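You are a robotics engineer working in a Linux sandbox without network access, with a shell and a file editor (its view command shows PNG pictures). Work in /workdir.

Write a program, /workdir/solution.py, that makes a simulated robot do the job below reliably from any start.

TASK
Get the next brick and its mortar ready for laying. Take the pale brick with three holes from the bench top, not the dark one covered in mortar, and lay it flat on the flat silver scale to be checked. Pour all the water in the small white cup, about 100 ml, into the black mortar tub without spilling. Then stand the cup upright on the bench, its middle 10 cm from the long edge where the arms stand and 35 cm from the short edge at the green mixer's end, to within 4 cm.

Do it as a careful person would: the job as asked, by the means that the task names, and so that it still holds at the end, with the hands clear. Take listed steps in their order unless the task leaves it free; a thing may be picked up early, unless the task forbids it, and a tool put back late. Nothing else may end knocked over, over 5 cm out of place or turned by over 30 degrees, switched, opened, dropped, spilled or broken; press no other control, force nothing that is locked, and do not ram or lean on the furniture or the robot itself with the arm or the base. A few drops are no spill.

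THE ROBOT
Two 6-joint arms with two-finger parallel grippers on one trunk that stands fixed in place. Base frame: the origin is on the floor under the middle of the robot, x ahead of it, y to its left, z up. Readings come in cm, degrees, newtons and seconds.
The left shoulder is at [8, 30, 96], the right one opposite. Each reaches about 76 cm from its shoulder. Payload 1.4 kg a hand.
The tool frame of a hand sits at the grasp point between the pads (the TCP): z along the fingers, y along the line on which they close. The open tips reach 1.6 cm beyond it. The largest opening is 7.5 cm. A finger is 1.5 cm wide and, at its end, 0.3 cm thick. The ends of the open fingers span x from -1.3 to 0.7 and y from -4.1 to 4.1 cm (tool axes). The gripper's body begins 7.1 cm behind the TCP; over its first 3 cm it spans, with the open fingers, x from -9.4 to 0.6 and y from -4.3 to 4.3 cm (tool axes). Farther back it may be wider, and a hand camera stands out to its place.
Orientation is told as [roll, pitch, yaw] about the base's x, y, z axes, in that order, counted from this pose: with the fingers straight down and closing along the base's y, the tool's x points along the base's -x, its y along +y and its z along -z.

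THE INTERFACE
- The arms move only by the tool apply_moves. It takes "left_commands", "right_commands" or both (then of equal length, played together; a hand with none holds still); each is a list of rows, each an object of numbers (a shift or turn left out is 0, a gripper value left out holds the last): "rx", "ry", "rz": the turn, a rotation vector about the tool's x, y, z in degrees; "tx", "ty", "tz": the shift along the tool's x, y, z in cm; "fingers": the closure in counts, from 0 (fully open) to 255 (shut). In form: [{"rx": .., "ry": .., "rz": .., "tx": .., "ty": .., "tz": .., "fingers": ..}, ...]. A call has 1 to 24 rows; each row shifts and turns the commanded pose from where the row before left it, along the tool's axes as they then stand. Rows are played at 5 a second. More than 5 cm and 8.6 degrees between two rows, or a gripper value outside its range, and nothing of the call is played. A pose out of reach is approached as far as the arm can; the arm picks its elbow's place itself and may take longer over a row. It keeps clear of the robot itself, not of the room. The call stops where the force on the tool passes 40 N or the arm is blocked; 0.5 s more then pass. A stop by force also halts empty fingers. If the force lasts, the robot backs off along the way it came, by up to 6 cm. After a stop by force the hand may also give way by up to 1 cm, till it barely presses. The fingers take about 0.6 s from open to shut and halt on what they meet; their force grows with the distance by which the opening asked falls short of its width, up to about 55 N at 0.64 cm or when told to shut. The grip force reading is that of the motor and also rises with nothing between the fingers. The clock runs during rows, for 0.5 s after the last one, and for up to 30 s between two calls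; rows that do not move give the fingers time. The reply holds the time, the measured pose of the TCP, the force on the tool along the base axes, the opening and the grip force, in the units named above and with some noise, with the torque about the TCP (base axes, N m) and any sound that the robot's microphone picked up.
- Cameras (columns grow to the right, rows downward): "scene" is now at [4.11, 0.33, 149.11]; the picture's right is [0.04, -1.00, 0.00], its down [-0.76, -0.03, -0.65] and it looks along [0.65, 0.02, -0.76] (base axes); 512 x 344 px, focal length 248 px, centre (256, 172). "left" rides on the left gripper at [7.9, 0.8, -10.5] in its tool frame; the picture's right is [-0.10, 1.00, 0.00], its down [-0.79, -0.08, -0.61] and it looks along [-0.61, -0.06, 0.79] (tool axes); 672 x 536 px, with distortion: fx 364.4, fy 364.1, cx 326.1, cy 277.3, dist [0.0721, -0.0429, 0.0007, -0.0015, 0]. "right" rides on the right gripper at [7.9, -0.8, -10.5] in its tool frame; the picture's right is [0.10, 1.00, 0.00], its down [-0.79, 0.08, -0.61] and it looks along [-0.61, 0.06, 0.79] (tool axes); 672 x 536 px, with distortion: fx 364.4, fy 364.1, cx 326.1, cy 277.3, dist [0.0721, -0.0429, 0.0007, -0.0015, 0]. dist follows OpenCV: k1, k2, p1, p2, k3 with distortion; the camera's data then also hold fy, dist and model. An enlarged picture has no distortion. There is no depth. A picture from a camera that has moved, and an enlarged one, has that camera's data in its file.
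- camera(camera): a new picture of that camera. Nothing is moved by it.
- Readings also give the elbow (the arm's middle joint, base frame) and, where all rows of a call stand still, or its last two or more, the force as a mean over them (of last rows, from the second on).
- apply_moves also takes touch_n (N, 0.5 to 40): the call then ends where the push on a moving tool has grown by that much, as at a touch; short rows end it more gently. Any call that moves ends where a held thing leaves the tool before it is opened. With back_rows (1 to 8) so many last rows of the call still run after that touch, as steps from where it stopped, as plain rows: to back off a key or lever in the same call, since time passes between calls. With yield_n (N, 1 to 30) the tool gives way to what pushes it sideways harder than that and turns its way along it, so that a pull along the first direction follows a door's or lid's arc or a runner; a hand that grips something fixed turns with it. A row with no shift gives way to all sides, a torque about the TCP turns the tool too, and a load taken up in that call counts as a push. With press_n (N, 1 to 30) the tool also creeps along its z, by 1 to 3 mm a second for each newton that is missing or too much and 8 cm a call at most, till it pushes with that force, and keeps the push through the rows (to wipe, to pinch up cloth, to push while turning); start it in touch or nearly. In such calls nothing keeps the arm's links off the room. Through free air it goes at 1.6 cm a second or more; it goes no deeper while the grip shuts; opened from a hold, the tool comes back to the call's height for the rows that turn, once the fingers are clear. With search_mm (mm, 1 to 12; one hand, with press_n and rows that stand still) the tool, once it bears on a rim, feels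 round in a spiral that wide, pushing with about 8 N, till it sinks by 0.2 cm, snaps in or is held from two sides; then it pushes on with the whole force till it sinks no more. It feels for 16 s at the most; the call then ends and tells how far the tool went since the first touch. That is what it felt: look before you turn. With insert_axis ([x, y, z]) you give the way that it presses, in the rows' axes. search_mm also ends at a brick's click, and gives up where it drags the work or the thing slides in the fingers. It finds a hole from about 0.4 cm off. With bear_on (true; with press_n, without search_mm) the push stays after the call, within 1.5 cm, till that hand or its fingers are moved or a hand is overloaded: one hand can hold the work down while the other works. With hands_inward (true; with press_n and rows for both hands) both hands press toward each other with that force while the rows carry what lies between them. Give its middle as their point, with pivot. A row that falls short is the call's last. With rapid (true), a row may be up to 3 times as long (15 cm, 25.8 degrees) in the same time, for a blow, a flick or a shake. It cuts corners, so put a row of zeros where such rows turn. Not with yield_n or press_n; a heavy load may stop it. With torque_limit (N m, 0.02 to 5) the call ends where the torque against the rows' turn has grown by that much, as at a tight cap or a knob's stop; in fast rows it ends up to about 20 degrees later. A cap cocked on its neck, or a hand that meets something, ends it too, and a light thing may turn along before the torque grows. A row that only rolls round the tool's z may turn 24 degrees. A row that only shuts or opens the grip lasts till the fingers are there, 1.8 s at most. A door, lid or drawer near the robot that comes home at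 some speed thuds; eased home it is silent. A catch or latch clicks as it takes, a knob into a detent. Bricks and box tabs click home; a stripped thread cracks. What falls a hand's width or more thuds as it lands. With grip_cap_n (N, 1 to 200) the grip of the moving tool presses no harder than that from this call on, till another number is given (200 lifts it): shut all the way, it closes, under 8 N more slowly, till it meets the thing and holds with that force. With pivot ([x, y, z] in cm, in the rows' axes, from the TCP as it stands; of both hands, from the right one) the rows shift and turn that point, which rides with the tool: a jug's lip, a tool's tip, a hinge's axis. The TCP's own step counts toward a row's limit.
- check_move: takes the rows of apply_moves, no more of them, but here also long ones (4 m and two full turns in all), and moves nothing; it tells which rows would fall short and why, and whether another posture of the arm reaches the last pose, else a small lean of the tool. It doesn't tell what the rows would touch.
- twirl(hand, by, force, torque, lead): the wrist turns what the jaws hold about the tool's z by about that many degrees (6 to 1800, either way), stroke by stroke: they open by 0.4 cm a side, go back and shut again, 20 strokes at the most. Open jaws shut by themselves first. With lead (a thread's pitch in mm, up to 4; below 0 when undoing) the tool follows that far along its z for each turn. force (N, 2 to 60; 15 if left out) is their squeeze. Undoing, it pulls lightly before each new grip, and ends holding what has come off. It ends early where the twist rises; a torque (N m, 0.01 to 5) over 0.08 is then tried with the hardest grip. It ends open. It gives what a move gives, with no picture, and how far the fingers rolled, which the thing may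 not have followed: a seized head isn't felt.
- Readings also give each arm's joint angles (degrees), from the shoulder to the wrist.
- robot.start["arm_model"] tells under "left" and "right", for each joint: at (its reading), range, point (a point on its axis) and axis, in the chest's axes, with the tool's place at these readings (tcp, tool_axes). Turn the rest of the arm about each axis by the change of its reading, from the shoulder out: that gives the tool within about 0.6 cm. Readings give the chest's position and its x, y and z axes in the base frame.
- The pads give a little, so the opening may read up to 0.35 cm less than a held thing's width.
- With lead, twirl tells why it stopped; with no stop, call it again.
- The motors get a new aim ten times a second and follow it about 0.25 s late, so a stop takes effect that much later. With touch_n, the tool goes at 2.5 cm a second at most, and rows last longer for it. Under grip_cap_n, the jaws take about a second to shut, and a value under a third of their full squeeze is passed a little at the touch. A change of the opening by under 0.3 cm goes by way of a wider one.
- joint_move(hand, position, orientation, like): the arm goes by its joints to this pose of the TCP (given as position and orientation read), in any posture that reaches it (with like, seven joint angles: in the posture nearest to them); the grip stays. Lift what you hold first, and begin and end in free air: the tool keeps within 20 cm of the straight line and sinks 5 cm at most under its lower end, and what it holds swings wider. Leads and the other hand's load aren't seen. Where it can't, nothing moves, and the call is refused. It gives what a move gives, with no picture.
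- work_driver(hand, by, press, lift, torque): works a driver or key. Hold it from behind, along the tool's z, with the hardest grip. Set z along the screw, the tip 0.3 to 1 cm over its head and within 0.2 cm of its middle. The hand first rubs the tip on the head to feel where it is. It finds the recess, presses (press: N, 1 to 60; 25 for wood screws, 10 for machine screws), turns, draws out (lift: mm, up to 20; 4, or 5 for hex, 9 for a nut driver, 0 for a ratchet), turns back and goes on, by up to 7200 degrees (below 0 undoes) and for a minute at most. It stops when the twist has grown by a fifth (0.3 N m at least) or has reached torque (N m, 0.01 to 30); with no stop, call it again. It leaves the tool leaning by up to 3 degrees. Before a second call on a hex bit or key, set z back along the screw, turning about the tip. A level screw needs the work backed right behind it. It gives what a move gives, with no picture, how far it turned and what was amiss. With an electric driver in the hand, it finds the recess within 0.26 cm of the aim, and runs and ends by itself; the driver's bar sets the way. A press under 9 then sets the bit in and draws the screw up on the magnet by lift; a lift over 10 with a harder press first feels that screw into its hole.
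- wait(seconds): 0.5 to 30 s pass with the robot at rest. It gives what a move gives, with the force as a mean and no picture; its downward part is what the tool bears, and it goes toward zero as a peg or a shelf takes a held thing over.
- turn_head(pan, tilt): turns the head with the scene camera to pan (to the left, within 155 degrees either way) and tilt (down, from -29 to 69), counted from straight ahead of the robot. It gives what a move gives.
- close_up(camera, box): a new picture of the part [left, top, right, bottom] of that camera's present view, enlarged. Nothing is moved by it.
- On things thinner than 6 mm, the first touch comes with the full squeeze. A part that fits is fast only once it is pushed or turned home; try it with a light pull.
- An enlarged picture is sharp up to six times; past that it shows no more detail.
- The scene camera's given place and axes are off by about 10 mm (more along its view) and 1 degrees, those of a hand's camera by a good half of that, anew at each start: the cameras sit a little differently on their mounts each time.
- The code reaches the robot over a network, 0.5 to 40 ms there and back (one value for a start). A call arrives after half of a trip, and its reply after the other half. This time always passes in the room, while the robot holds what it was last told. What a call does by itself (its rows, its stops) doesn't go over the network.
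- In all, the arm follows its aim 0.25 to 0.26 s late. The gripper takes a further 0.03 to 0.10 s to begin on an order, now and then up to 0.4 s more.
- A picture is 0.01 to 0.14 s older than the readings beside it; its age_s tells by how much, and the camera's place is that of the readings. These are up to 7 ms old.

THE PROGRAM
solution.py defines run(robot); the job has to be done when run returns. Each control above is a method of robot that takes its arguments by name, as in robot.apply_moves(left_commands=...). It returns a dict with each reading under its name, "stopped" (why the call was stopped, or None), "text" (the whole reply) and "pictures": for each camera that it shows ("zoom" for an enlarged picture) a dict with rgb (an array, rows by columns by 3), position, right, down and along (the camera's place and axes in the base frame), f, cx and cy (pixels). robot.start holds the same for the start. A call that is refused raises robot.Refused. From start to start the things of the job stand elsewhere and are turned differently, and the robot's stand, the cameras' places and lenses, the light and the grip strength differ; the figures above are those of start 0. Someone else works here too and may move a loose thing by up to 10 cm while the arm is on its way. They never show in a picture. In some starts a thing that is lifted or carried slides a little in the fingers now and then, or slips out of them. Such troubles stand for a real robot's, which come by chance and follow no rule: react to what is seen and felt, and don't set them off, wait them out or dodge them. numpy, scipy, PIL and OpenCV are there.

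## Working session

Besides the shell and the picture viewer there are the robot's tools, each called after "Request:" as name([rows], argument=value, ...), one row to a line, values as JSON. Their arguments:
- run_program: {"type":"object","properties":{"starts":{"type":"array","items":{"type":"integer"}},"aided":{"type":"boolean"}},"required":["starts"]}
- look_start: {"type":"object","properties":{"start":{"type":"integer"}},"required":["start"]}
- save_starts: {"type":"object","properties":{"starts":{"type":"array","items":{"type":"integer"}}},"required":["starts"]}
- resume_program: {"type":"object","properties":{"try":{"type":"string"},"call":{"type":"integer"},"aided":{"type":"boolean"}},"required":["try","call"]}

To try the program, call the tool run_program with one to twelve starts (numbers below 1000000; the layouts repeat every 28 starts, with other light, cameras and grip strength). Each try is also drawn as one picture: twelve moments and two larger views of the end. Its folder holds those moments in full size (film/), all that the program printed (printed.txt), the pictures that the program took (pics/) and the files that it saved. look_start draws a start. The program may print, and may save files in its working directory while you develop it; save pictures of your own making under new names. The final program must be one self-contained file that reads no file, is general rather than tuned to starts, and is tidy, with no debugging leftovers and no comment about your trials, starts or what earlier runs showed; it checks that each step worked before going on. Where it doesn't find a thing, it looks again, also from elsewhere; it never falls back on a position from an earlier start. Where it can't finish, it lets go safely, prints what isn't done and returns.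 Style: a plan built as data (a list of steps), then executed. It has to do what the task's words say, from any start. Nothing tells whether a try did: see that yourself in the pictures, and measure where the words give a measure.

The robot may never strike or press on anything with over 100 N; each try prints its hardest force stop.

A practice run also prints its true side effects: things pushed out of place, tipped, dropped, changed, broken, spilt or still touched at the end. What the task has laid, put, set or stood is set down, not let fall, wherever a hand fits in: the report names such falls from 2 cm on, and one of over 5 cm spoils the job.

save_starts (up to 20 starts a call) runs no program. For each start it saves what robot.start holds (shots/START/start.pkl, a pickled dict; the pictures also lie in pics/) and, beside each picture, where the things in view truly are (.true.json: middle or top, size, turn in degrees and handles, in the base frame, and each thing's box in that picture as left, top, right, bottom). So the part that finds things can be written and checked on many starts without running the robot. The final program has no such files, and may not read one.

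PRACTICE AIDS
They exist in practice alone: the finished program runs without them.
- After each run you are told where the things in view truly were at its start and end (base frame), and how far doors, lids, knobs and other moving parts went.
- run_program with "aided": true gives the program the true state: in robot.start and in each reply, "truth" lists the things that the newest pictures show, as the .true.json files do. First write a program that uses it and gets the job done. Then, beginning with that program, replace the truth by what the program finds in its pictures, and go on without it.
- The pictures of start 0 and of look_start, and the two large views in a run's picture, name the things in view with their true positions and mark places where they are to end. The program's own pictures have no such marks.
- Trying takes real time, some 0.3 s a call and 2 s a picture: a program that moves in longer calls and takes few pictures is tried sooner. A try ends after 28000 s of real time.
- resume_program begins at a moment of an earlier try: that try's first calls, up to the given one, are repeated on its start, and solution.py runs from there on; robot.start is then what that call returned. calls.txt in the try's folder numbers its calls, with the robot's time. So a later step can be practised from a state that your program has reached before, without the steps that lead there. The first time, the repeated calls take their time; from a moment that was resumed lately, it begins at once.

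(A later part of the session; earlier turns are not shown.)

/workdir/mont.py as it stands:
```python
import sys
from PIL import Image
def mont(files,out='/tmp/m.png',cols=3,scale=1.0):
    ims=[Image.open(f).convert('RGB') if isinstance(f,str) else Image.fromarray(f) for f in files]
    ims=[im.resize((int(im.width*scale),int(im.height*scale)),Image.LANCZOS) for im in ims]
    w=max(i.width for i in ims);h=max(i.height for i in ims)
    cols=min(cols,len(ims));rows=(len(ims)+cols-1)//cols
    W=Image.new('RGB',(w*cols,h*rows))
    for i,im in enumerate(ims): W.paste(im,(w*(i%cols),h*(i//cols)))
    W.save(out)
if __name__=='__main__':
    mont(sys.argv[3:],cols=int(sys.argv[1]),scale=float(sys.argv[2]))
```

Request:
run_program(starts=[12], aided=true)

```text
start 12: the program ran to its end; ended at 93 s after 53 calls; force stops 0; side effects: none; picture: runs/004_start12/film.png
truly, at the start (base frame, cm): chipped brick middle [52.1, -33.2, 90.8], turned -91.0 degrees; kitchen scale middle [56.0, -11.7, 88.9], turned -90.0 degrees; dosing cup middle [43.6, 20.5, 92.3], turned 97.0 degrees; mortar tub middle [60.0, 8.3, 92.8], turned -90.0 degrees; bench front strip top [50.5, -23.0, 88.0], turned -90.0 degrees; top tool chest drawer middle [55.2, 16.5, 64.6], slid to 0.0 (shut 0.0, open 37.5); gauging trowel middle [48.0, -75.5, 90.8], turned -90.0 degrees
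truly, at the end (base frame, cm): chipped brick middle [51.8, -32.8, 90.8], turned -89.0 degrees; kitchen scale middle [56.0, -11.7, 88.9], turned -90.0 degrees; dosing cup middle [43.6, 20.5, 92.3], turned 97.0 degrees; mortar tub middle [60.0, 8.3, 92.8], turned -90.0 degrees; bench front strip top [50.5, -23.0, 88.0], turned -90.0 degrees; kitchen scale tare button middle [47.3, -18.2, 89.9], slid to -0.0 (shut 0.0, open 0.2); belt start button middle [70.4, -55.6, 94.3], slid to -0.0 (shut 0.0, open 0.4); top tool chest drawer middle [55.2, 16.5, 64.6], slid to 0.0 (shut 0.0, open 37.5); belt direction switch middle [76.7, -55.6, 94.4], turned to -35.0 degrees (shut -35.0, open 35.0); gauging trowel middle [48.0, -75.5, 90.8], turned -90.0 degrees; belt speed switch middle [76.7, -62.2, 94.4], turned to -35.0 degrees (shut -35.0, open 35.0)
truly, parts that move: top tool chest drawer slides from 0 (shut) to 375 (open) mm: 0 at the start, 0 to 0 on the way, 0 at the end; belt direction switch turns from -35 (shut) to 35 (open) degrees: -35 at the start, -35 to -35 on the way, -35 at the end; belt speed switch turns from -35 (shut) to 35 (open) degrees: -35 at the start, -35 to -35 on the way, -35 at the end; emergency stop slides from 0 (shut) to 7 (open) mm: 0 at the start, 0 to 0 on the way, 0 at the end; kitchen scale tare button slides from 0 (shut) to 2 (open) mm: -0 at the start, -0 to -0 on the way, -0 at the end; feed power switch turns from 0 (shut) to 90 (open) degrees: 90 at the start, 90 to 90 on the way, 90 at the end; belt stop button slides from 0 (shut) to 4 (open) mm: -0 at the start, -0 to -0 on the way, -0 at the end; belt start button slides from 0 (shut) to 4 (open) mm: -0 at the start, -0 to -0 on the way, -0 at the end
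]
go 70.7 p [ 47.4  -30.72 101.47] err [-1.19 -0.46  3.67] [-1.7 -3.7  0.1] F [3.6, 0.2, -1.9] gap 4.0 0.0 d 38.6 dq [-0.  -5.5 -0.6  2.4  1.2 -1.1]  
      brick [51.8, -32.8, 90.8] -89.0 0 [88.0, 93.7]
      brick [51.8, -32.8, 90.8] -89.0 0 [88.0, 93.7]
===== web 45
go 71.8 p [ 46.57 -30.7  101.04] err [-1.35 -0.43  3.8 ] [-1.6 -3.  -0.1] F [5.3, 1.5, 3.1] gap 4.3 0.1 d 33.5 dq [-0.1 -5.9 -1.4  4.3  1.1 -1.1]  
go 73.3 p [ 48.37 -30.76  99.06] err [-1.67 -0.53  3.95] [-1.6 -2.9 -0.1] F [-3.8, 0.1, -0.9] gap 4.3 0.1 d 33.9 dq [-0.2 -7.1 -0.   4.   0.9 -1.2]  
go 75.9 p [ 50.67 -30.75  97.03] err [-1.49 -0.56  4.04] [-1.6 -2.9 -0.1] F [-3.7, 0.0, 0.1] gap 4.3 0.2 d 34.6 dq [-0.3 -7.1  0.4  3.7  1.  -1.2]  
go 77.3 p [ 51.07 -30.78  96.89] err [-1.09 -0.59  4.9 ] [-1.6 -4.  -0.1] F [-0.3, 0.0, 1.8] gap 4.3 0.0 d 34.1 dq [-0.3 -7.5 -0.4  3.9  0.9 -1.2]  
grip 78.8 p [ 51.08 -30.78  96.81] err [-1.08 -0.59  4.82] [-1.6 -3.9 -0.1] F [-1.3, 0.1, 1.0] gap 0.02 26.8 d 34.1 dq [-0.3 -7.4 -0.4  3.9  1.  -1.2]  
      brick [51.8, -32.8, 90.8] -89.0 0 [88.0, 93.7]
go 80.5 p [ 50.99 -30.77  98.1 ] err [-1.17 -0.58  3.61] [-1.4 -2.7  0. ] F [6.0, 0.4, 0.0] gap 0.02 26.4 d 35.4 dq [-0.4 -5.8 -0.2  3.2  0.8 -1.2]  
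      brick [51.8, -32.8, 90.8] -89.0 0 [88.0, 93.7]
go 82.3 p [ 50.76 -30.73 100.35] err [-1.4  -0.54  3.36] [-1.4 -2.8  0. ] F [0.4, 0.0, -2.4] gap 0.02 26.2 d 36.7 dq [-0.3 -5.8  0.4  2.5  0.7 -1.2]  
      brick [51.8, -32.8, 90.8] -89.0 0 [88.0, 93.7]
go 84.0 p [ 50.61 -30.64 102.85] err [-1.55 -0.45  3.36] [-1.4 -2.8  0.1] F [0.4, -0.3, -1.7] gap 0.02 27.1 d 38.2 dq [-0.2 -5.5  0.1  2.5  0.8 -1.2]  
      brick [51.8, -32.8, 90.8] -89.0 0 [88.0, 93.7]
go 85.8 p [ 50.56 -30.57 105.59] err [-1.6  -0.38  3.6 ] [-1.4 -3.1  0.1] F [-0.3, -0.2, -2.7] gap 0.02 26.5 d 39.8 dq [-0.1 -5.3 -0.5  2.6  0.8 -1.1]  
      brick [51.8, -32.8, 90.8] -89.0 0 [88.0, 93.7]
go 90.6 p [ 50.95 -30.74  97.82] err [-1.21 -0.55  4.83] [-1.4 -4.1 -0.1] F [-0.4, 1.1, 1.2] gap 0.02 26.6 d 34.6 dq [-0.3 -7.6 -0.1  3.5  0.7 -1.2]  
      brick [51.8, -32.8, 90.8] -89.0 0 [88.0, 93.7]
grip 92.1 p [ 50.94 -30.73  97.81] err [-1.22 -0.54  4.82] [-1.4 -4.1 -0.1] F [-0.8, -0.4, 1.6] gap 4.0 0.1 d 34.6 dq [-0.3 -7.6 -0.1  3.5  0.8 -1.1]  
      brick [51.8, -32.8, 90.8] -89.0 0 [88.0, 93.7]
go 93.4 p [ 46.89 -30.72 101.12] err [-1.03 -0.45  3.88] [-1.5 -3.9 -0.2] F [5.9, 0.1, 2.6] gap 4.0 0.1 d 33.5 dq [-0.2 -5.8 -1.1  2.9  0.9 -1.1]  
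      brick [51.8, -32.8, 90.8] -89.0 0 [88.0, 93.7]
```

```bash
cd /workdir; d=$(ls -d runs/* | tail -1); cut -c1-220 $d/printed.txt | head -62;  python3 mont.py 4 0.6 $(ls $d/pics/*{right,zoom}.png | grep -v 000_ | sort | head -12)
```

```text
(array([ -0.29,   7.62, 118.57,  53.41,  89.6 ,  -0.29]), np.float64(31.50819467598318)) [-0.3, 8.0, 0.0, 118.3, 53.4, 89.6, -0.2]
go 2.2 p [ 30.72 -30.01 100.1 ] err [-0.02  0.02 -0.35] [0.  0.6 0. ] F [-3.2, -0.6, -3.0] gap 7.51 0.1 d 39.2 dq [ 0.1  0.7  0.1 -0.3  0.   0.1]  
      brick [52.1, -33.2, 90.8] -91.0 0 [88.0, 93.7]
===== web 15
go 5.3 p [ 50.65 -30.42  98.67] err [0.1  0.15 0.14] [ 0.2 -0.3  0.2] F [7.8, 0.2, 3.3] gap 4.33 0.0 d 48.5 dq [ 0.1  0.5 -1.2  0.3 -0.2  0. ]  
go 6.8 p [ 51.33 -30.49  96.18] err [0.   0.1  0.55] [ 0.2 -0.6  0.2] F [6.4, 0.7, 2.1] gap 4.33 0.1 d 47.7 dq [ 0.  -0.2 -0.9  0.5 -0.2  0. ]  
go 9.4 p [ 52.03 -30.52  93.71] err [-0.07  0.08  0.98] [ 0.2 -0.8  0.1] F [3.2, -0.3, 3.7] gap 4.33 0.0 d 47.0 dq [ 0.  -0.6 -1.2  1.  -0.2  0.1]  
go 10.8 p [ 51.9  -30.56  93.43] err [-0.2   0.04  1.7 ] [-0.  -0.9  0. ] F [3.8, 0.9, 7.8] gap 4.29 0.0 d 46.5 dq [ 0.  -1.2 -1.8  2.1 -0.1  0.1]  
grip 12.3 p [ 51.92 -30.56  93.29] err [-0.18  0.04  1.56] [ 0.4 -0.8 -1.7] F [0.0, 1.1, 5.3] gap 2.19 49.9 d 46.5 dq [-0.1 -1.  -1.8  2.   0.   1.6]  
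      brick [52.1, -33.2, 90.8] -91.0 0 [88.0, 93.7]
go 14.1 p [ 51.96 -30.54  93.47] err [-0.14  0.06 -0.76] [ 0.3  0.7 -1.9] F [-8.5, 1.2, -6.2] gap 2.19 49.6 d 47.7 dq [-0.1  0.8  0.3 -0.4  0.1  1.9]  
      brick [52.2, -33.2, 90.9] -91.0 1 [88.0, 93.9]
go 15.8 p [ 51.89 -30.57  93.81] err [-0.21  0.03 -2.92] [ 0.1  3.1 -1. ] F [-9.3, 0.5, -13.6] gap 2.19 49.8 d 48.9 dq [ 0.   2.7  1.9 -1.5  0.2  1. ]  
      brick [52.1, -33.3, 91.1] -90.0 3 [88.0, 94.2]
go 17.5 p [ 51.67 -30.24  94.66] err [-0.43  0.36 -4.57] [ 1.4  6.  -0.2] F [-15.0, -0.3, -19.9] gap 2.19 49.9 d 50.2 dq [-0.1  4.4  2.9 -1.3 -1.3  0.5]  
      brick [51.8, -32.8, 91.8] -89.0 6 [88.2, 95.4]
go 19.1 p [ 53.2  -30.18  96.4 ] err [ 1.1   0.42 -5.33] [ 1.4  3.2 -0.1] F [-8.7, 0.3, -19.8] gap 2.19 50.0 d 51.6 dq None  ['row 5 (row 5: joint 4 at its end (1 is at the shoulder); short by 0.6 cm and 0.0 degrees)']
      brick [53.6, -32.8, 93.4] -89.0 3 [90.1, 96.8]
go 23.9 p [ 51.52 -30.26  93.37] err [-1.68 -0.08  5.97] [-1.4 -2.3  0.2] F [4.9, 0.8, 7.6] gap 2.19 50.0 d 47.2 dq [ 0.3 -7.6 -0.4  5.7  1.4 -0.2]  
      brick [51.8, -32.8, 90.9] -88.0 1 [88.0, 93.8]
grip 25.4 p [ 51.47 -29.78  93.36] err [-1.73  0.4   5.96] [-0.3 -2.2  0.6] F [2.6, 2.0, 6.8] gap 3.97 0.1 d 47.2 dq [ 0.5 -7.7 -0.4  5.8  0.3 -0.2]  
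      brick [51.8, -32.8, 90.8] -89.0 0 [88.0, 93.7]
go 26.8 p [ 50.56 -30.4   96.84] err [-1.09 -0.25  3.64] [-1.  -2.5  0.2] F [4.1, 0.4, 0.3] gap 4.0 0.1 d 48.0 dq [ 0.  -4.8 -0.2  2.5  0.9 -0.4]  
      brick [51.8, -32.8, 90.8] -89.0 0 [88.0, 93.7]
      brick [51.8, -32.8, 90.8] -89.0 0 [88.0, 93.7]
===== web 35
go 28.7 p [ 47.31 -30.69 101.71] err [-1.28 -0.43  3.91] [-1.2 -2.7 -0. ] F [4.5, 0.5, 2.2] gap 4.29 0.0 d 38.6 dq [-0.1 -4.9 -2.2  4.4  1.  -0.7]  
go 30.2 p [ 49.01 -30.67 100.08] err [-1.3  -0.44  4.74] [-1.3 -3.6 -0. ] F [-0.7, 0.2, 1.4] gap 4.29 0.1 d 38.5 dq [-0.2 -6.3 -1.6  4.3  1.  -0.8]  
go 32.8 p [ 50.75 -30.66  97.67] err [-1.28 -0.46  4.79] [-1.3 -3.4 -0. ] F [-1.5, -0.4, 0.4] gap 4.29 0.0 d 38.7 dq [-0.2 -6.8 -0.9  4.2  0.9 -0.9]  
go 34.1 p [ 51.02 -30.68  96.99] err [-1.01 -0.48  5.11] [-1.3 -3.8 -0.1] F [-1.9, -0.6, 1.5] gap 4.29 0.2 d 38.2 dq [-0.2 -6.9 -1.3  4.3  0.9 -0.9]  
grip 35.9 p [ 51.01 -30.68  96.94] err [-1.02 -0.48  5.06] [-1.4 -3.7 -0. ] F [-0.3, -0.3, 1.7] gap 0.01 38.4 d 38.2 dq [-0.2 -6.8 -1.3  4.3  1.1 -0.9]  
      brick [51.8, -32.8, 90.8] -89.0 0 [88.0, 93.7]
go 37.7 p [ 50.92 -30.72  98.47] err [-1.11 -0.52  4.09] [-1.4 -3.1 -0.1] F [3.0, -0.1, 0.3] gap 0.01 38.2 d 39.5 dq [-0.3 -5.6 -0.9  3.4  1.  -0.9]  
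      brick [51.8, -32.8, 90.8] -89.0 0 [88.0, 93.7]
go 39.5 p [ 50.8  -30.62 100.67] err [-1.23 -0.42  3.79] [-1.4 -2.7  0. ] F [-1.9, -0.3, -4.4] gap 0.01 38.4 d 40.8 dq [-0.1 -4.9 -1.2  3.5  1.1 -0.8]  
      brick [51.8, -32.8, 90.8] -89.0 0 [88.0, 93.7]
go 41.2 p [ 50.65 -30.61 103.33] err [-1.38 -0.41  3.95] [-1.4 -2.9  0. ] F [-2.6, -0.4, -3.1] gap 0.01 38.9 d 42.3 dq [-0.1 -4.8 -1.6  3.5  1.  -0.8]  
      brick [51.8, -32.8, 90.8] -89.0 0 [88.0, 93.7]
go 42.9 p [ 50.4  -30.56 106.49] err [-1.63 -0.36  4.61] [-1.4 -3.7  0.1] F [-4.3, -0.2, -3.8] gap 0.01 38.6 d 43.8 dq [ 0.  -5.2 -2.5  3.8  1.1 -0.8]  
      brick [51.8, -32.8, 90.8] -89.0 0 [88.0, 93.7]
go 48.1 p [ 54.21  -9.64 105.92] err [-1.79 -0.54  3.04] [-2.  -2.   0.3] F [1.1, -1.0, -1.9] gap 0.01 38.7 d 51.7 dq None  
      brick [51.8, -32.8, 90.8] -89.0 0 [88.0, 93.7]
go 52.3 p [54.78 -9.48 98.44] err [-1.22 -0.38  3.56] [-1.6 -2.4  0.2] F [2.8, 2.4, 1.3] gap 0.01 38.7 d 47.6 dq [ 1.  -4.4 -0.1  2.8  2.6 -0.6]  
      brick [51.8, -32.8, 90.8] -89.0 0 [88.0, 93.7]
grip 53.8 p [54.83 -9.44 98.42] err [-1.17 -0.34  3.54] [-1.5 -2.6  0.1] F [5.7, 3.7, 2.0] gap 3.51 0.1 d 47.6 dq [ 1.  -4.4  0.2  2.4  2.6 -0.6]  
grip 55.4 p [54.83 -9.47 98.42] err [-1.17 -0.37  3.54] [-1.8 -2.7  0.1] F [6.2, 3.0, 1.0] gap 0.0 38.4 d 47.6 dq [ 1.1 -4.5  0.2  2.4  2.8 -0.7]  
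go 59.5 p [ 54.26  -9.62 106.42] err [-1.74 -0.52  3.54] [-1.7 -2.8  0.2] F [2.0, 0.5, -0.3] gap 0.0 38.5 d 51.7 dq None  
      brick [51.8, -32.8, 90.8] -89.0 0 [88.0, 93.7]
go 62.8 p [ 50.51 -30.39 105.65] err [-1.52 -0.19  3.77] [-1.5 -2.7 -0.1] F [5.4, 1.3, 2.4] gap 0.0 38.6 d 43.8 dq [ 0.3 -4.5 -1.9  3.6  1.5 -0.5]  
      brick [51.8, -32.8, 90.8] -89.0 0 [88.0, 93.7]
go 67.6 p [ 50.93 -30.73  97.53] err [-1.1  -0.53  4.65] [-1.6 -3.8 -0.2] F [1.6, 0.3, 0.8] gap 0.0 38.9 d 38.7 dq [-0.2 -6.7 -0.5  3.3  1.2 -0.9]  
      brick [51.8, -32.8, 90.8] -89.0 0 [88.0, 93.7]
grip 69.3 p [ 50.91 -30.74  97.34] err [-1.12 -0.54  4.46] [-1.6 -3.8  0.1] F [1.4, 1.2, 1.7] gap 4.0 0.1 d 38.7 dq [-0.2 -6.7 -0.1  2.9  1.2 -1.1]  
      brick [51.8, -32.8, 90.8] -89.0 0 [88.0, 93.7]
go 70.7 p [ 47.4  -30.72 101.47] err [-1.19 -0.46  3.67] [-1.7 -3.7  0.1] F [3.6, 0.2, -1.9] gap 4.0 0.0 d 38.6 dq [-0.  -5.5 -0.6  2.4  1.2 -1.1]  
      brick [51.8, -32.8, 90.8] -89.0 0 [88.0, 93.7]
      brick [51.8, -32.8, 90.8] -89.0 0 [88.0, 93.7]
===== web 45
go 71.8 p [ 46.57 -30.7  101.04] err [-1.35 -0.43  3.8 ] [-1.6 -3.  -0.1] F [5.3, 1.5, 3.1] gap 4.3 0.1 d 33.5 dq [-0.1 -5.9 -1.4  4.3  1.1 -1.1]  
go 73.3 p [ 48.37 -30.76  99.06] err [-1.67 -0.53  3.95] [-1.6 -2.9 -0.1] F [-3.8, 0.1, -0.9] gap 4.3 0.1 d 33.9 dq [-0.2 -7.1 -0.   4.   0.9 -1.2]  
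go 75.9 p [ 50.67 -30.75  97.03] err [-1.49 -0.56  4.04] [-1.6 -2.9 -0.1] F [-3.7, 0.0, 0.1] gap 4.3 0.2 d 34.6 dq [-0.3 -7.1  0.4  3.7  1.  -1.2]  
go 77.3 p [ 51.07 -30.78  96.89] err [-1.09 -0.59  4.9 ] [-1.6 -4.  -0.1] F [-0.3, 0.0, 1.8] gap 4.3 0.0 d 34.1 dq [-0.3 -7.5 -0.4  3.9  0.9 -1.2]  
```

View /tmp/m.png

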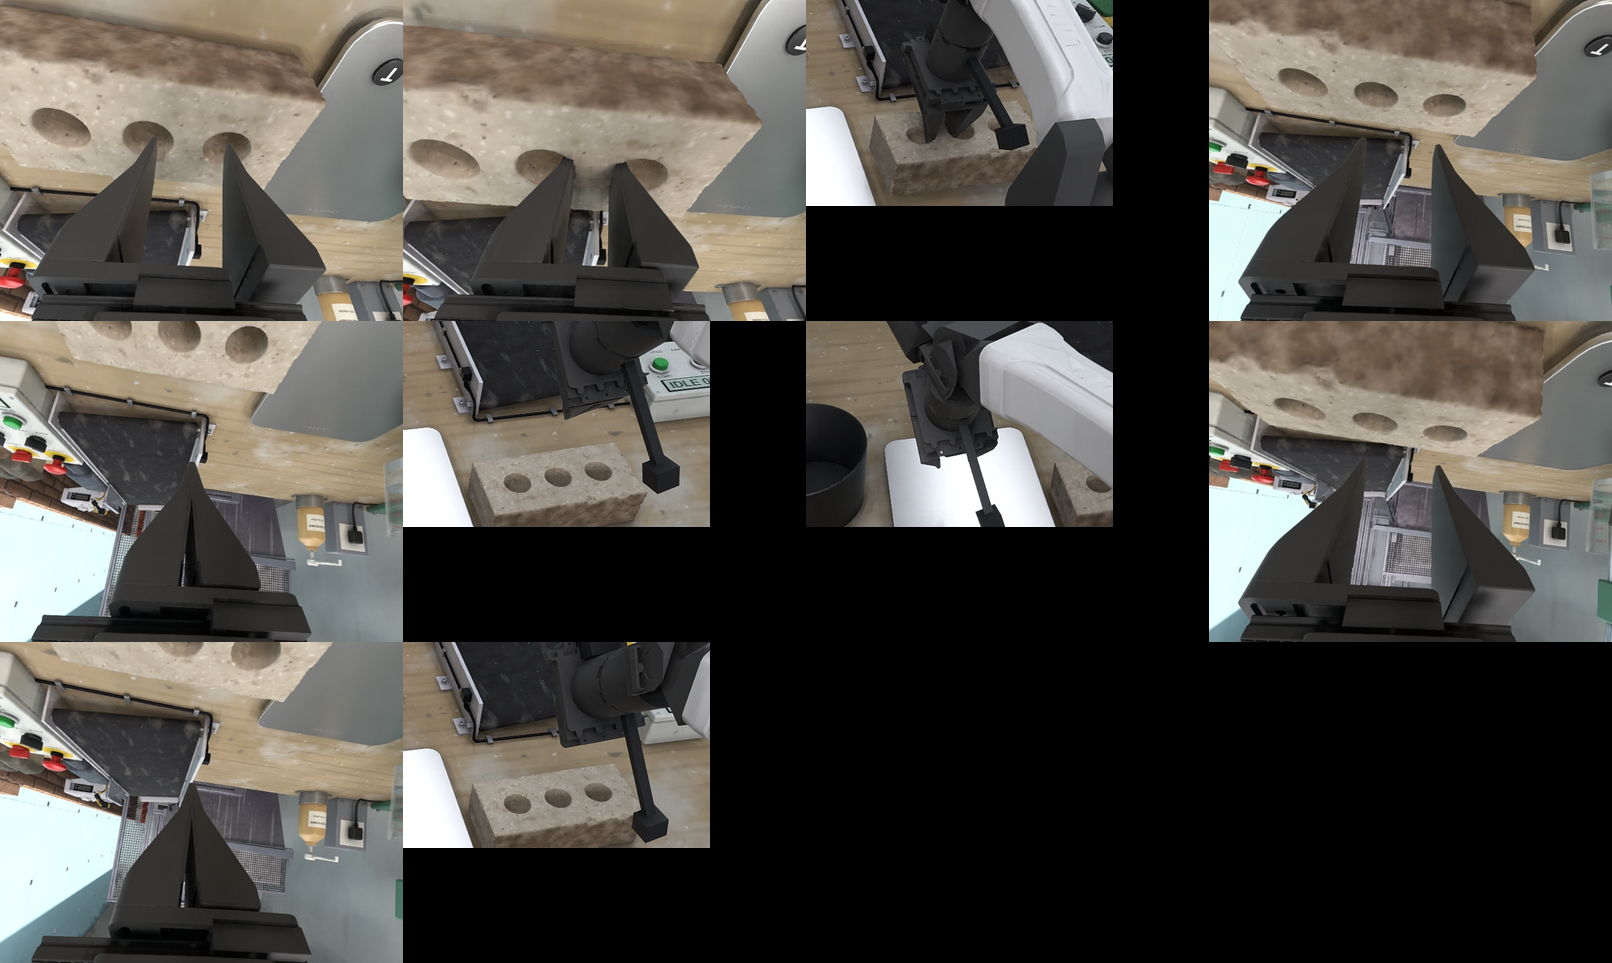

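```bash
cd /workdir; cat > src/a_core.py <<'E'
"""Lay the pale brick on the scale, pour the cup into the mortar tub, stand the cup at its place.

Lengths are in cm and angles in degrees. A pose is a 4x4 matrix in the base frame; the pose of
a thing has its origin in the middle of its underside.
"""
from collections import namedtuple
from itertools import product

import cv2
import numpy as np
from scipy.optimize import least_squares
from scipy.spatial.transform import Rotation

# ---------------------------------------------------------------------------------- geometry

X, Y, Z = np.eye(3)
FINGERS_DOWN = np.diag([-1.0, 1.0, -1.0])


def turn(vector):
    """Rotation matrix of a rotation vector."""
    return cv2.Rodrigues(np.radians(np.asarray(vector, float)))[0]


def turn_vector(matrix):
    return Rotation.from_matrix(matrix[:3, :3]).as_rotvec(degrees=True)


def pose(position=(0, 0, 0), axes=np.eye(3)):
    result = np.eye(4)
    result[:3, :3], result[:3, 3] = axes, position
    return result


def level_pose(position, yaw=0.0):
    return pose(position, turn(Z * yaw))


def hand_pose(position, yaw, lean):
    """Fingers down, then leant by `lean` toward the heading `yaw`."""
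    return pose(position, turn(Z * yaw) @ turn(Y * -lean) @ FINGERS_DOWN)


def inverse(frame):
    return pose(-frame[:3, :3].T @ frame[:3, 3], frame[:3, :3].T)


def place(frame, points=(0, 0, 0)):
    """Where points given in `frame` lie."""
    return np.asarray(points, float) @ frame[:3, :3].T + frame[:3, 3]


def shifted(frame, by):
    return pose(by) @ frame


def between(a, b, share):
    return pose(place(a) + share * (place(b) - place(a)),
                a[:3, :3] @ turn(share * turn_vector(inverse(a) @ b)))


def length(vectors):
    return np.linalg.norm(vectors, axis=-1)


def heading(vector):
    return np.degrees(np.arctan2(vector[1], vector[0]))


def tilt_of(frame):
    return np.degrees(np.arccos(np.clip(frame[2, 2], -1, 1)))


def wrapped(angle, period=360):
    return (angle + period / 2) % period - period / 2


def grid(*axes):
    return np.stack(np.meshgrid(*axes, indexing="ij"), -1).reshape(-1, len(axes))


def around(reach, step):
    return np.arange(-reach, reach + step / 2, step)


class Setback(Exception):
    """A step did not work out; it may be tried again."""


E
cat > src/b_arm.py <<'E'
# -------------------------------------------------------------------------------------- arms

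OPEN = 7.5
STIFFNESS = np.array([160, 160, 160, 60, 18, 18])   # N cm per degree, shoulder to wrist
Load = namedtuple("Load", "weight centre")          # newtons, at a point of the tool frame
NO_LOAD = Load(0.0, np.zeros(3))


class Arm:
    """Kinematics and motion of one arm.

    A posture is (swing, shoulder, elbow, wrist pitch, wrist tilt, roll), counted alike for both
    arms from the stretched, upright arm. `aim` follows the pose that the motors were told; the
    soft joints leave the tool short of it, the more so under a load.
    """

    def __init__(self, robot, side):
        self.robot, self.side, self.reply = robot, side, robot.start
        self.outward = 1 if side == "left" else -1
        model = robot.start["arm_model"][side]
        points, axes = np.array(model["point"]), np.array(model["axis"])
        wrist = points[5] + axes[5] * ((points[6] - points[5]) @ axes[5])
        self.root = np.append(points[0, :2], points[1, 2]) + robot.start["chest position"]
        self.offset = length((points[1] - points[0])[:2])
        self.links = length(np.diff([points[1], points[3], points[4], wrist], axis=0))
        self.wrist = self.pose[:3, :3].T @ (wrist - model["tcp"])
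        self.aim, self.load = self.pose, NO_LOAD

    @property
    def pose(self):
        angles = self.reply[self.side + "_orientation"]
        axes = Rotation.from_euler("xyz", angles, degrees=True).as_matrix() @ FINGERS_DOWN
        return pose(self.reply[self.side + "_position"], axes)

    @property
    def gap(self):
        return self.reply[self.side + "_finger_gap"]

    def posture(self, tool):
        """The posture for a tool pose; out of reach, the stretched arm that points to it."""
        wrist = place(tool, self.wrist) - self.root
        swing = heading(wrist)
        rest = turn(Z * -swing) @ tool[:3, :3] @ FINGERS_DOWN
        pitch = np.pi + np.arctan2(rest[0, 2], rest[2, 2])
        tilt, roll = -np.arcsin(np.clip(rest[1, 2], -1, 1)), np.arctan2(rest[1, 0], rest[1, 1])
        upper, fore, last = self.links
        out = length(wrist[:2]) - self.offset - last * np.sin(pitch)
        up = wrist[2] - last * np.cos(pitch)
        elbow = np.arccos(np.clip((out**2 + up**2 - upper**2 - fore**2) / (2 * upper * fore), -1, 1))
        shoulder = np.arctan2(out, up) - np.arctan2(fore * np.sin(elbow), upper + fore * np.cos(elbow))
        return np.append(swing, np.degrees([shoulder, elbow, pitch - shoulder - elbow, tilt, roll]))

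    def chain(self, posture):
        """The tool pose of a posture, with a point on each joint's axis and these axes."""
        axes, point = np.eye(3), self.root
        steps = [X * self.offset, *np.outer(self.links, Z), np.zeros(3), np.zeros(3)]
        joints, directions = [], []
        for angle, axis, step in zip(posture, (Z, Y, Y, Y, -X, -Z), steps):
            joints.append(point)
            directions.append(axes @ axis)
            axes = axes @ turn(axis * angle)
            point = point + axes @ step
        return pose(point - axes @ self.wrist, axes), np.array(joints), np.array(directions)

    def sag(self, posture, load):
        """How far each joint gives under a load."""
        tool, joints, directions = self.chain(posture)
        moments = np.cross(place(tool, load.centre) - joints, -load.weight * Z)
        return np.sum(moments * directions, axis=1) / STIFFNESS

    def braced(self, tool, load):
        """The posture to ask for so that the loaded tool comes to this pose."""
        posture = self.posture(tool)
        return posture - self.sag(posture, load) if load.weight else posture

    def leeway(self, tool, load=NO_LOAD):
        """Degrees left to the nearest joint stop or to a nearly stretched elbow."""
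        posture = self.braced(tool, load)
        return min((posture - (-100, -60, 18, -86, -86, -116)).min(),
                   ((100, 100, 155, 86, 86, 116) - posture).min())

    def spheres(self, tool, gap=OPEN):
        """Centres and radii of spheres that cover fingers, hand, camera and arm."""
        half = gap / 2
        hand = [(8.8, 0.8 * self.outward, -11.7, 2.3), (3, 0, -12.5, 2), (-4.3, 0, -13, 3.6)]
        for side in (-1, 1):
            hand += [(-0.1, side * (half + 0.2), 0.8, 0.8), (-0.7, side * (half + 0.4), -1.5, 1.4),
                     (-1.8, side * (half + 0.8), -4.6, 2.4), (-2.2, side * 3, -8.7, 3),
                     (-6.4, side * 3, -8.7, 3)]
        hand = np.array(hand)
        joints = self.chain(self.posture(tool))[1]
        limb = np.vstack([np.linspace(joints[1], joints[2], 6), np.linspace(joints[2], joints[3], 7),
                          joints[4]])
        return np.vstack([place(tool, hand[:, :3]), limb]), np.append(hand[:, 3], [4.5] * len(limb))

    def play(self, rows):
        self.reply = self.robot.apply_moves(**{self.side + "_commands": rows})

    def follow(self, aims, gap=None):
        """Send the aim through these poses, one a row."""
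        for first in range(0, len(aims), 24):
            rows = []
            for aim in aims[first:first + 24]:
                step, self.aim = inverse(self.aim) @ aim, aim
                numbers = map(float, [*place(step), *turn_vector(step)])
                rows.append(dict(zip(("tx", "ty", "tz", "rx", "ry", "rz"), numbers)))
                if gap is not None:
                    rows[-1]["fingers"] = round(255 * (1 - gap / OPEN))
            self.play(rows)
            short = [text for name, text in self.reply.items() if "out of reach" in name]
            if self.reply["stopped"] or short:
                self.aim = self.chain(self.braced(self.pose, self.load))[0]
                raise Setback(f"the {self.side} arm stopped: {self.reply['stopped'] or short[0]}")

    def trace(self, path, speed=12.0, spin=35.0, gap=None):
        """Ease the aim along `path`, a function from 0..1 to poses, within these top speeds."""
        shares = np.linspace(0, 1, 41)
        probes = [path(share) for share in shares]
        steps = [inverse(a) @ b for a, b in zip(probes, probes[1:])]
        times = np.cumsum([0] + [max(length(place(step)) / speed, length(turn_vector(step)) / spin, 1e-6)
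                                 for step in steps])
        count = int(5 * times[-1]) + 4
        pace = np.minimum(np.minimum(np.arange(count), np.arange(count)[::-1]) + 1, 4)
        moments = np.cumsum(pace) / pace.sum() * times[-1]
        self.follow([path(share) for share in np.interp(moments, times, shares)], gap)

    def aim_for(self, tool):
        return self.chain(self.braced(tool, self.load))[0]

    def swing(self, tool, **how):
        """Go to a pose with all joints turning evenly."""
        start, end = self.posture(self.aim), self.braced(tool, self.load)
        self.trace(lambda share: self.chain(start + share * (end - start))[0], **how)

    def slide(self, aim, **how):
        """Take the aim to a pose in a straight line."""
        start = self.aim
        self.trace(lambda share: between(start, aim, share), **how)

    def correct(self, tool, **how):
        """Move the aim by what the tool, as it is read, lacks to this pose."""
        now = self.pose
        self.slide(pose(place(self.aim) + place(tool) - place(now),
                        tool[:3, :3] @ now[:3, :3].T @ self.aim[:3, :3]), **how)

    def fingers(self, gap, rows=4):
        self.follow([self.aim] * rows, gap)

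    def rest_pose(self, swing=62):
        swing *= self.outward
        return hand_pose(self.root + turn(Z * swing) @ (34, 0, 8), swing, 30)


E
cat > src/c_view.py <<'E'
# ---------------------------------------------------------------------------------- pictures

class View:
    """A picture, freed of distortion, with the pose of its camera."""

    def __init__(self, picture):
        self.focal = np.array([picture["f"], picture.get("fy", picture["f"])])
        self.centre = np.array([picture["cx"], picture["cy"]]) - 0.5
        axes = np.column_stack([picture[name] for name in ("right", "down", "along")])
        self.camera = pose(picture["position"], Rotation.from_matrix(axes).as_matrix())
        rgb = np.ascontiguousarray(picture["rgb"], np.float32)
        if picture.get("dist") is not None:
            matrix = np.vstack([np.column_stack([np.diag(self.focal), self.centre]), Z])
            rgb = cv2.undistort(rgb, matrix, np.asarray(picture["dist"], float))
        self.rgb = cv2.GaussianBlur(rgb, (0, 0), 0.9)
        self.size = np.array(rgb.shape[1::-1])

    def project(self, points):
        seen = place(inverse(self.camera), points)
        return seen[..., :2] / np.maximum(seen[..., 2:], 0.1) * self.focal + self.centre


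E
cat > src/dev.py <<'E'
# ---- development helpers
import pickle, json
np.set_printoptions(precision=2,suppress=True,linewidth=220)
_LOG=open('log.txt','w')
def log(*a): print(*a,file=_LOG,flush=True)
def truth(r,name):
    for t in r.get('truth',[]):
        if t['name']==name: return t
def report(s,tag=''):
    P=s.pose
    log(tag,s.side[0],s.reply['t'],'p',P[:3,3],'err',P[:3,3]-s.aim[:3,3],'dq',(s.posture(P)-s.posture(s.aim)).round(1),'F',s.reply[s.side+'_wrist_force'],'gap',s.gap,s.reply[s.side+'_grip_force'],s.reply['stopped'] or '',[ (k,v) for k,v in s.reply.items() if not k.startswith(('left_','right_','chest','head','left joints','right joints')) and k not in('stopped','text','t','truth','pictures')] or '')
E
cat > exp.py <<'E'
def zoom(robot,head,c,half):
    uv=head.project(np.array(c,float));w=head.focal[0]*half/place(inverse(head.camera),c)[2];h=w*344/512
    uv=np.clip(uv,(w,h),(512-w,344-h))
    return robot.close_up(camera='scene',box=[int(uv[0]-w),int(uv[1]-h),int(uv[0]+w),int(uv[1]+h)])
def run(robot):
    rng=np.random.default_rng(int(robot.start['pictures']['scene']['f']*10))
    L,R=Arm(robot,'left'),Arm(robot,'right');D=[]
    def keep(tag,r,A=None):
        p=list(r['pictures'].values())[0]
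        D.append(dict(tag=tag,pic=p,truth=r['truth'],poses=[L.pose,R.pose],gaps=[L.gap,R.gap]));return p
    for A in (L,R):
        p=place(A.aim);A.slide(hand_pose([p[0],p[1],102],0,8),speed=20);A.swing(A.rest_pose(),speed=22,spin=40);report(A)
    robot.turn_head(pan=35,tilt=45);head=View(keep('wideL',robot.camera(camera='scene')))
    keep('corner',zoom(robot,head,(48,52,88),42))
    robot.turn_head(pan=-10,tilt=50);head=View(keep('wide',robot.camera(camera='scene')))
    for y in (-45,-15,15): r=zoom(robot,head,(50,y,91),31);keep('tile',r)
    b=truth(robot.start,'chipped brick');c=np.array(b['centre']);c[2]=93.7
    az=heading(c-R.root);yaw=az+wrapped(b['yaw']-az,90)
    for back,lean in ((7,32),(3.5,28)):
        while True:
            T=hand_pose(c+rng.normal(size=3)*(.6,.6,0),yaw,lean)@pose((0,0,-back))
            if R.leeway(T)>2: break
            lean+=2
        R.swing(T,speed=20,gap=4.4);report(R,'hover %d'%lean);keep('brick',robot.camera(camera='right'))
        log(truth(R.reply,'chipped brick'))
    R.slide(R.aim@pose((0,0,-4)));R.swing(R.rest_pose(),speed=22)
    b=truth(robot.start,'dosing cup');c=np.array(b['centre']);c[2]=93.3
    az=heading(c-L.root)
    for back in (14,7):
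        T=hand_pose(c+rng.normal(size=3)*(.5,.5,0),az,50)@pose((0,0,-back))
        L.swing(T,speed=20);report(L,'hover');keep('cup',robot.camera(camera='left'))
        log(truth(L.reply,'dosing cup'))
    pickle.dump(dict(D=D,start={k:v for k,v in robot.start.items() if k!='pictures'}),open('data.pkl','wb'))
E
cat src/a_core.py src/b_arm.py src/c_view.py src/dev.py exp.py > solution.py
cd /tmp && python3 - <<'E'
import pickle,runpy,types
g=runpy.run_path('/workdir/solution.py');globals().update(g)
for s in (0,2,11):
  r=types.SimpleNamespace(start=pickle.load(open(f'/workdir/shots/{s}/start.pkl','rb')))
  for side in ('left','right'):
    A=Arm(r,side);q=A.posture(A.pose);print(A.root,A.offset,A.links,A.wrist,q,np.abs(A.chain(q)[0]-A.pose).max(),A.posture(A.rest_pose()))
T=hand_pose((51.67,-30.24,94.66),0,9);print(A.sag(A.posture(T),Load(16,np.array([0,-2.6,2.5]))))
T=hand_pose((51.67,-20.24,94.66),50,30);print(np.abs(A.chain(A.posture(T))[0]-T).max())
E
```

```text
[ 6.   30.01 96.  ] 2.000024999843752 [26.4  25.22  7.4 ] [ -4.4    0.   -16.63] [  0.26   7.93 104.46  67.31   0.3   -0.16] 1.4210854715202004e-14 [62.   -2.16 81.59 70.57 -0.   -0.  ]
[  6.   -29.99  96.  ] 2.0 [26.4  25.22  7.4 ] [ -4.4    0.01 -16.63] [ -0.27   7.91 104.59  67.2   -0.4    0.27] 1.4210854715202004e-14 [-61.98  -2.16  81.6   70.57  -0.01  -0.01]
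[ 5.99 30.   96.01] 2.000024999843752 [26.4  25.23  7.4 ] [ -4.4   -0.01 -16.63] [ -0.21   7.89 104.52  67.59  -0.3   -0.19] 3.552713678800501e-15 [61.98 -2.19 81.61 70.58  0.01  0.02]
[  5.99 -30.    96.01] 2.0020489504505123 [26.4  25.22  7.4 ] [ -4.38  -0.   -16.63] [-53.72  25.09  81.61  72.8   -0.5   53.52] 3.7643499428696714e-16 [-62.01  -2.21  81.64  70.56   0.     0.01]
[ 6.   30.01 95.98] 2.000024999843752 [26.4  25.22  7.4 ] [ -4.39  -0.02 -16.63] [ -0.28   4.9   73.48 101.52   0.3   -0.22] 1.4210854715202004e-14 [61.97 -2.18 81.62 70.56  0.02  0.03]
[  6.   -29.99  95.98] 2.0041955992367613 [26.4  25.22  7.41] [ -4.4    0.   -16.63] [-36.23   1.43  76.88 101.5   -0.6   36.03] 7.105427357601002e-15 [-62.    -2.18  81.58  70.6   -0.    -0.  ]
[ 0.    4.41  2.44 -0.05  2.29 -0.36]
1.4210854715202004e-14
```

Request:
run_program(starts=[28], aided=true)

```text
start 28: the program ran to its end; ended at 29 s after 22 calls; force stops 0; side effects: none; picture: runs/005_start28/film.png
truly, at the start (base frame, cm): chipped brick middle [58.9, -31.5, 90.8], turned 114.0 degrees; kitchen scale middle [56.0, -7.4, 88.9], turned -90.0 degrees; dosing cup middle [43.6, 12.2, 92.3], turned -92.0 degrees; mortar tub middle [60.0, 12.6, 92.8], turned -90.0 degrees; bench front strip top [50.5, -28.0, 88.0], turned -90.0 degrees; kitchen scale tare button middle [47.3, -13.9, 89.9], slid to -0.0 (shut 0.0, open 0.2); top tool chest drawer middle [55.2, 11.5, 64.6], slid to 0.0 (shut 0.0, open 37.5); measuring jug middle [73.0, 20.6, 95.2], turned 90.0 degrees
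truly, at the end (base frame, cm): chipped brick middle [58.9, -31.5, 90.8], turned 114.0 degrees; kitchen scale middle [56.0, -7.4, 88.9], turned -90.0 degrees; dosing cup middle [43.6, 12.2, 92.3], turned -92.0 degrees; mortar tub middle [60.0, 12.6, 92.8], turned -90.0 degrees; bench front strip top [50.5, -28.0, 88.0], turned -90.0 degrees; kitchen scale tare button middle [47.3, -13.9, 89.9], slid to -0.0 (shut 0.0, open 0.2); gauging trowel middle [48.0, -80.5, 90.8], turned -90.0 degrees; measuring jug middle [73.0, 20.6, 95.2], turned 90.0 degrees; top tool chest drawer middle [55.2, 11.5, 64.6], slid to 0.0 (shut 0.0, open 37.5)
truly, parts that move: kitchen scale tare button slides from 0 (shut) to 2 (open) mm: -0 at the start, -0 to -0 on the way, -0 at the end; top tool chest drawer slides from 0 (shut) to 375 (open) mm: 0 at the start, 0 to 0 on the way, 0 at the end; mixer switch turns from -60 (shut) to 60 (open) degrees: -60 at the start, -60 to -60 on the way, -60 at the end; belt direction switch turns from -35 (shut) to 35 (open) degrees: -35 at the start, -35 to -35 on the way, -35 at the end; emergency stop slides from 0 (shut) to 7 (open) mm: 0 at the start, 0 to 0 on the way, 0 at the end; belt speed switch turns from -35 (shut) to 35 (open) degrees: -35 at the start, -35 to -35 on the way, -35 at the end
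```

```bash
cd /workdir; d=$(ls -d runs/* | tail -1); cut -c1-220 $d/log.txt;  python3 mont.py 4 0.72 $(ls $d/pics/*.png | grep -v 000_ | sort | head -12)
```

```text
 l 4.9 p [ 21.87  59.74 103.93] err [-0.09 -0.3  -0.08] dq [-0.2 -0.1  0.1  0.6  0.1 -0.1] F [-1.0, -2.6, -3.2] gap 7.5 0.1  
 r 9.7 p [ 21.88 -59.77 103.55] err [-0.08  0.23 -0.46] dq [0.1 0.3 0.4 0.4 0.1 0.3] F [-0.6, 1.7, -3.0] gap 7.48 0.1  
hover 32 r 16.4 p [ 54.79 -33.2   99.88] err [-0.2  -0.24  0.24] dq [-0.3 -0.8  0.9 -0.4 -0.  -0.3] F [-9.1, 1.7, -3.6] gap 4.43 0.0  
{'name': 'chipped brick', 'centre': [58.9, -31.5, 90.8], 'size': [19.4, 9.2, 5.7], 'yaw': 114.0, 'tilt': 0, 'foot_top_z': [88.0, 93.7]}
hover 28 r 18.0 p [ 58.13 -32.12  97.21] err [-0.1  -0.13  0.42] dq [-0.3 -1.5  2.  -1.3  0.4  0.2] F [-14.1, 1.3, -4.7] gap 4.43 0.0  
{'name': 'chipped brick', 'centre': [58.9, -31.5, 90.8], 'size': [19.4, 9.2, 5.7], 'yaw': 114.0, 'tilt': 0, 'foot_top_z': [88.0, 93.7]}
hover l 27.1 p [ 34.44  17.67 102.3 ] err [0.1  0.14 0.  ] dq [ 0.4  0.4 -0.5  0.5 -0.1  0. ] F [2.8, 0.4, 1.8] gap 7.5 0.1  
{'name': 'dosing cup', 'centre': [43.6, 12.2, 92.3], 'size': [6.6, 6.4, 8.5], 'yaw': -92.0, 'tilt': 0, 'foot_top_z': [88.0, 96.5]}
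hover l 28.6 p [38.49 14.44 98.23] err [0.11 0.06 0.43] dq [ 0.3 -0.2 -0.6  0.6 -0.3 -0.3] F [0.6, 1.6, 2.3] gap 7.5 0.0  
{'name': 'dosing cup', 'centre': [43.6, 12.2, 92.3], 'size': [6.6, 6.4, 8.5], 'yaw': -92.0, 'tilt': 0, 'foot_top_z': [88.0, 96.5]}
```

View /tmp/m.png

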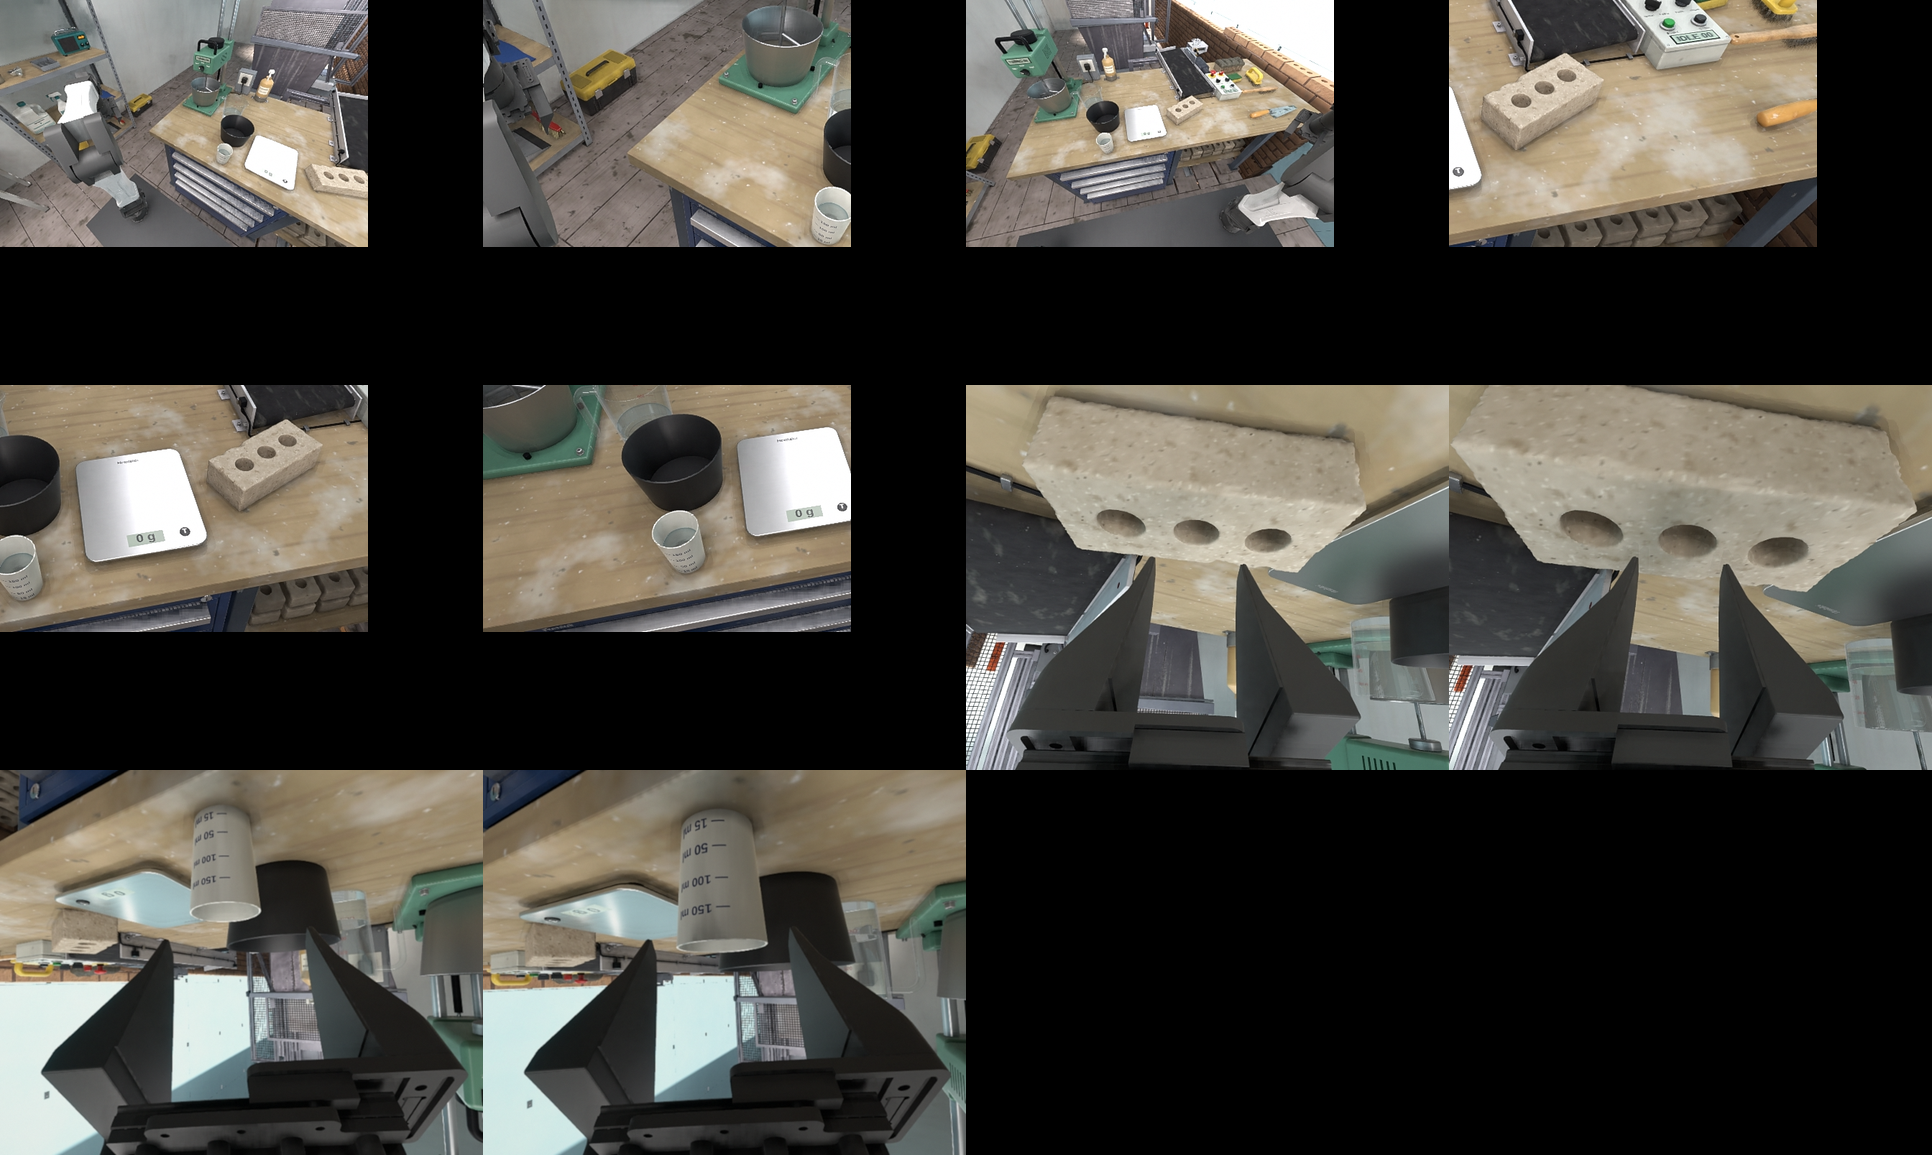

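```bash
cd /workdir; python3 - <<'E'
s=open('exp.py').read()
s=s.replace("R.swing(T,speed=20,gap=4.4)","R.swing(T,speed=20,gap=4.4 if back<5 else 7.5)")
s=s.replace("for back in (14,7):","for back in (12,5):")
s=s.replace("    az=heading(c-L.root)\n","    az=heading(c-L.root)\n    L.swing(hand_pose((41,33,102),5,12),speed=22);keep('fingers',robot.camera(camera='left'))\n")
s=s.replace("    for back in (12,5):\n","    for back in (12,5):\n        b=truth(L.reply,'dosing cup') or b;c=np.array(b['centre']);c[2]=93.3\n")
s=s.replace("keep('cup',robot.camera(camera='left'))","L.reply['truth']=(r:=robot.camera(camera='left'))['truth'];keep('cup',r)")
open('exp.py','w').write(s)
E
cat src/a_core.py src/b_arm.py src/c_view.py src/dev.py exp.py > solution.py; cp exp.py exp_collect.py
```

```text
(no output)
```

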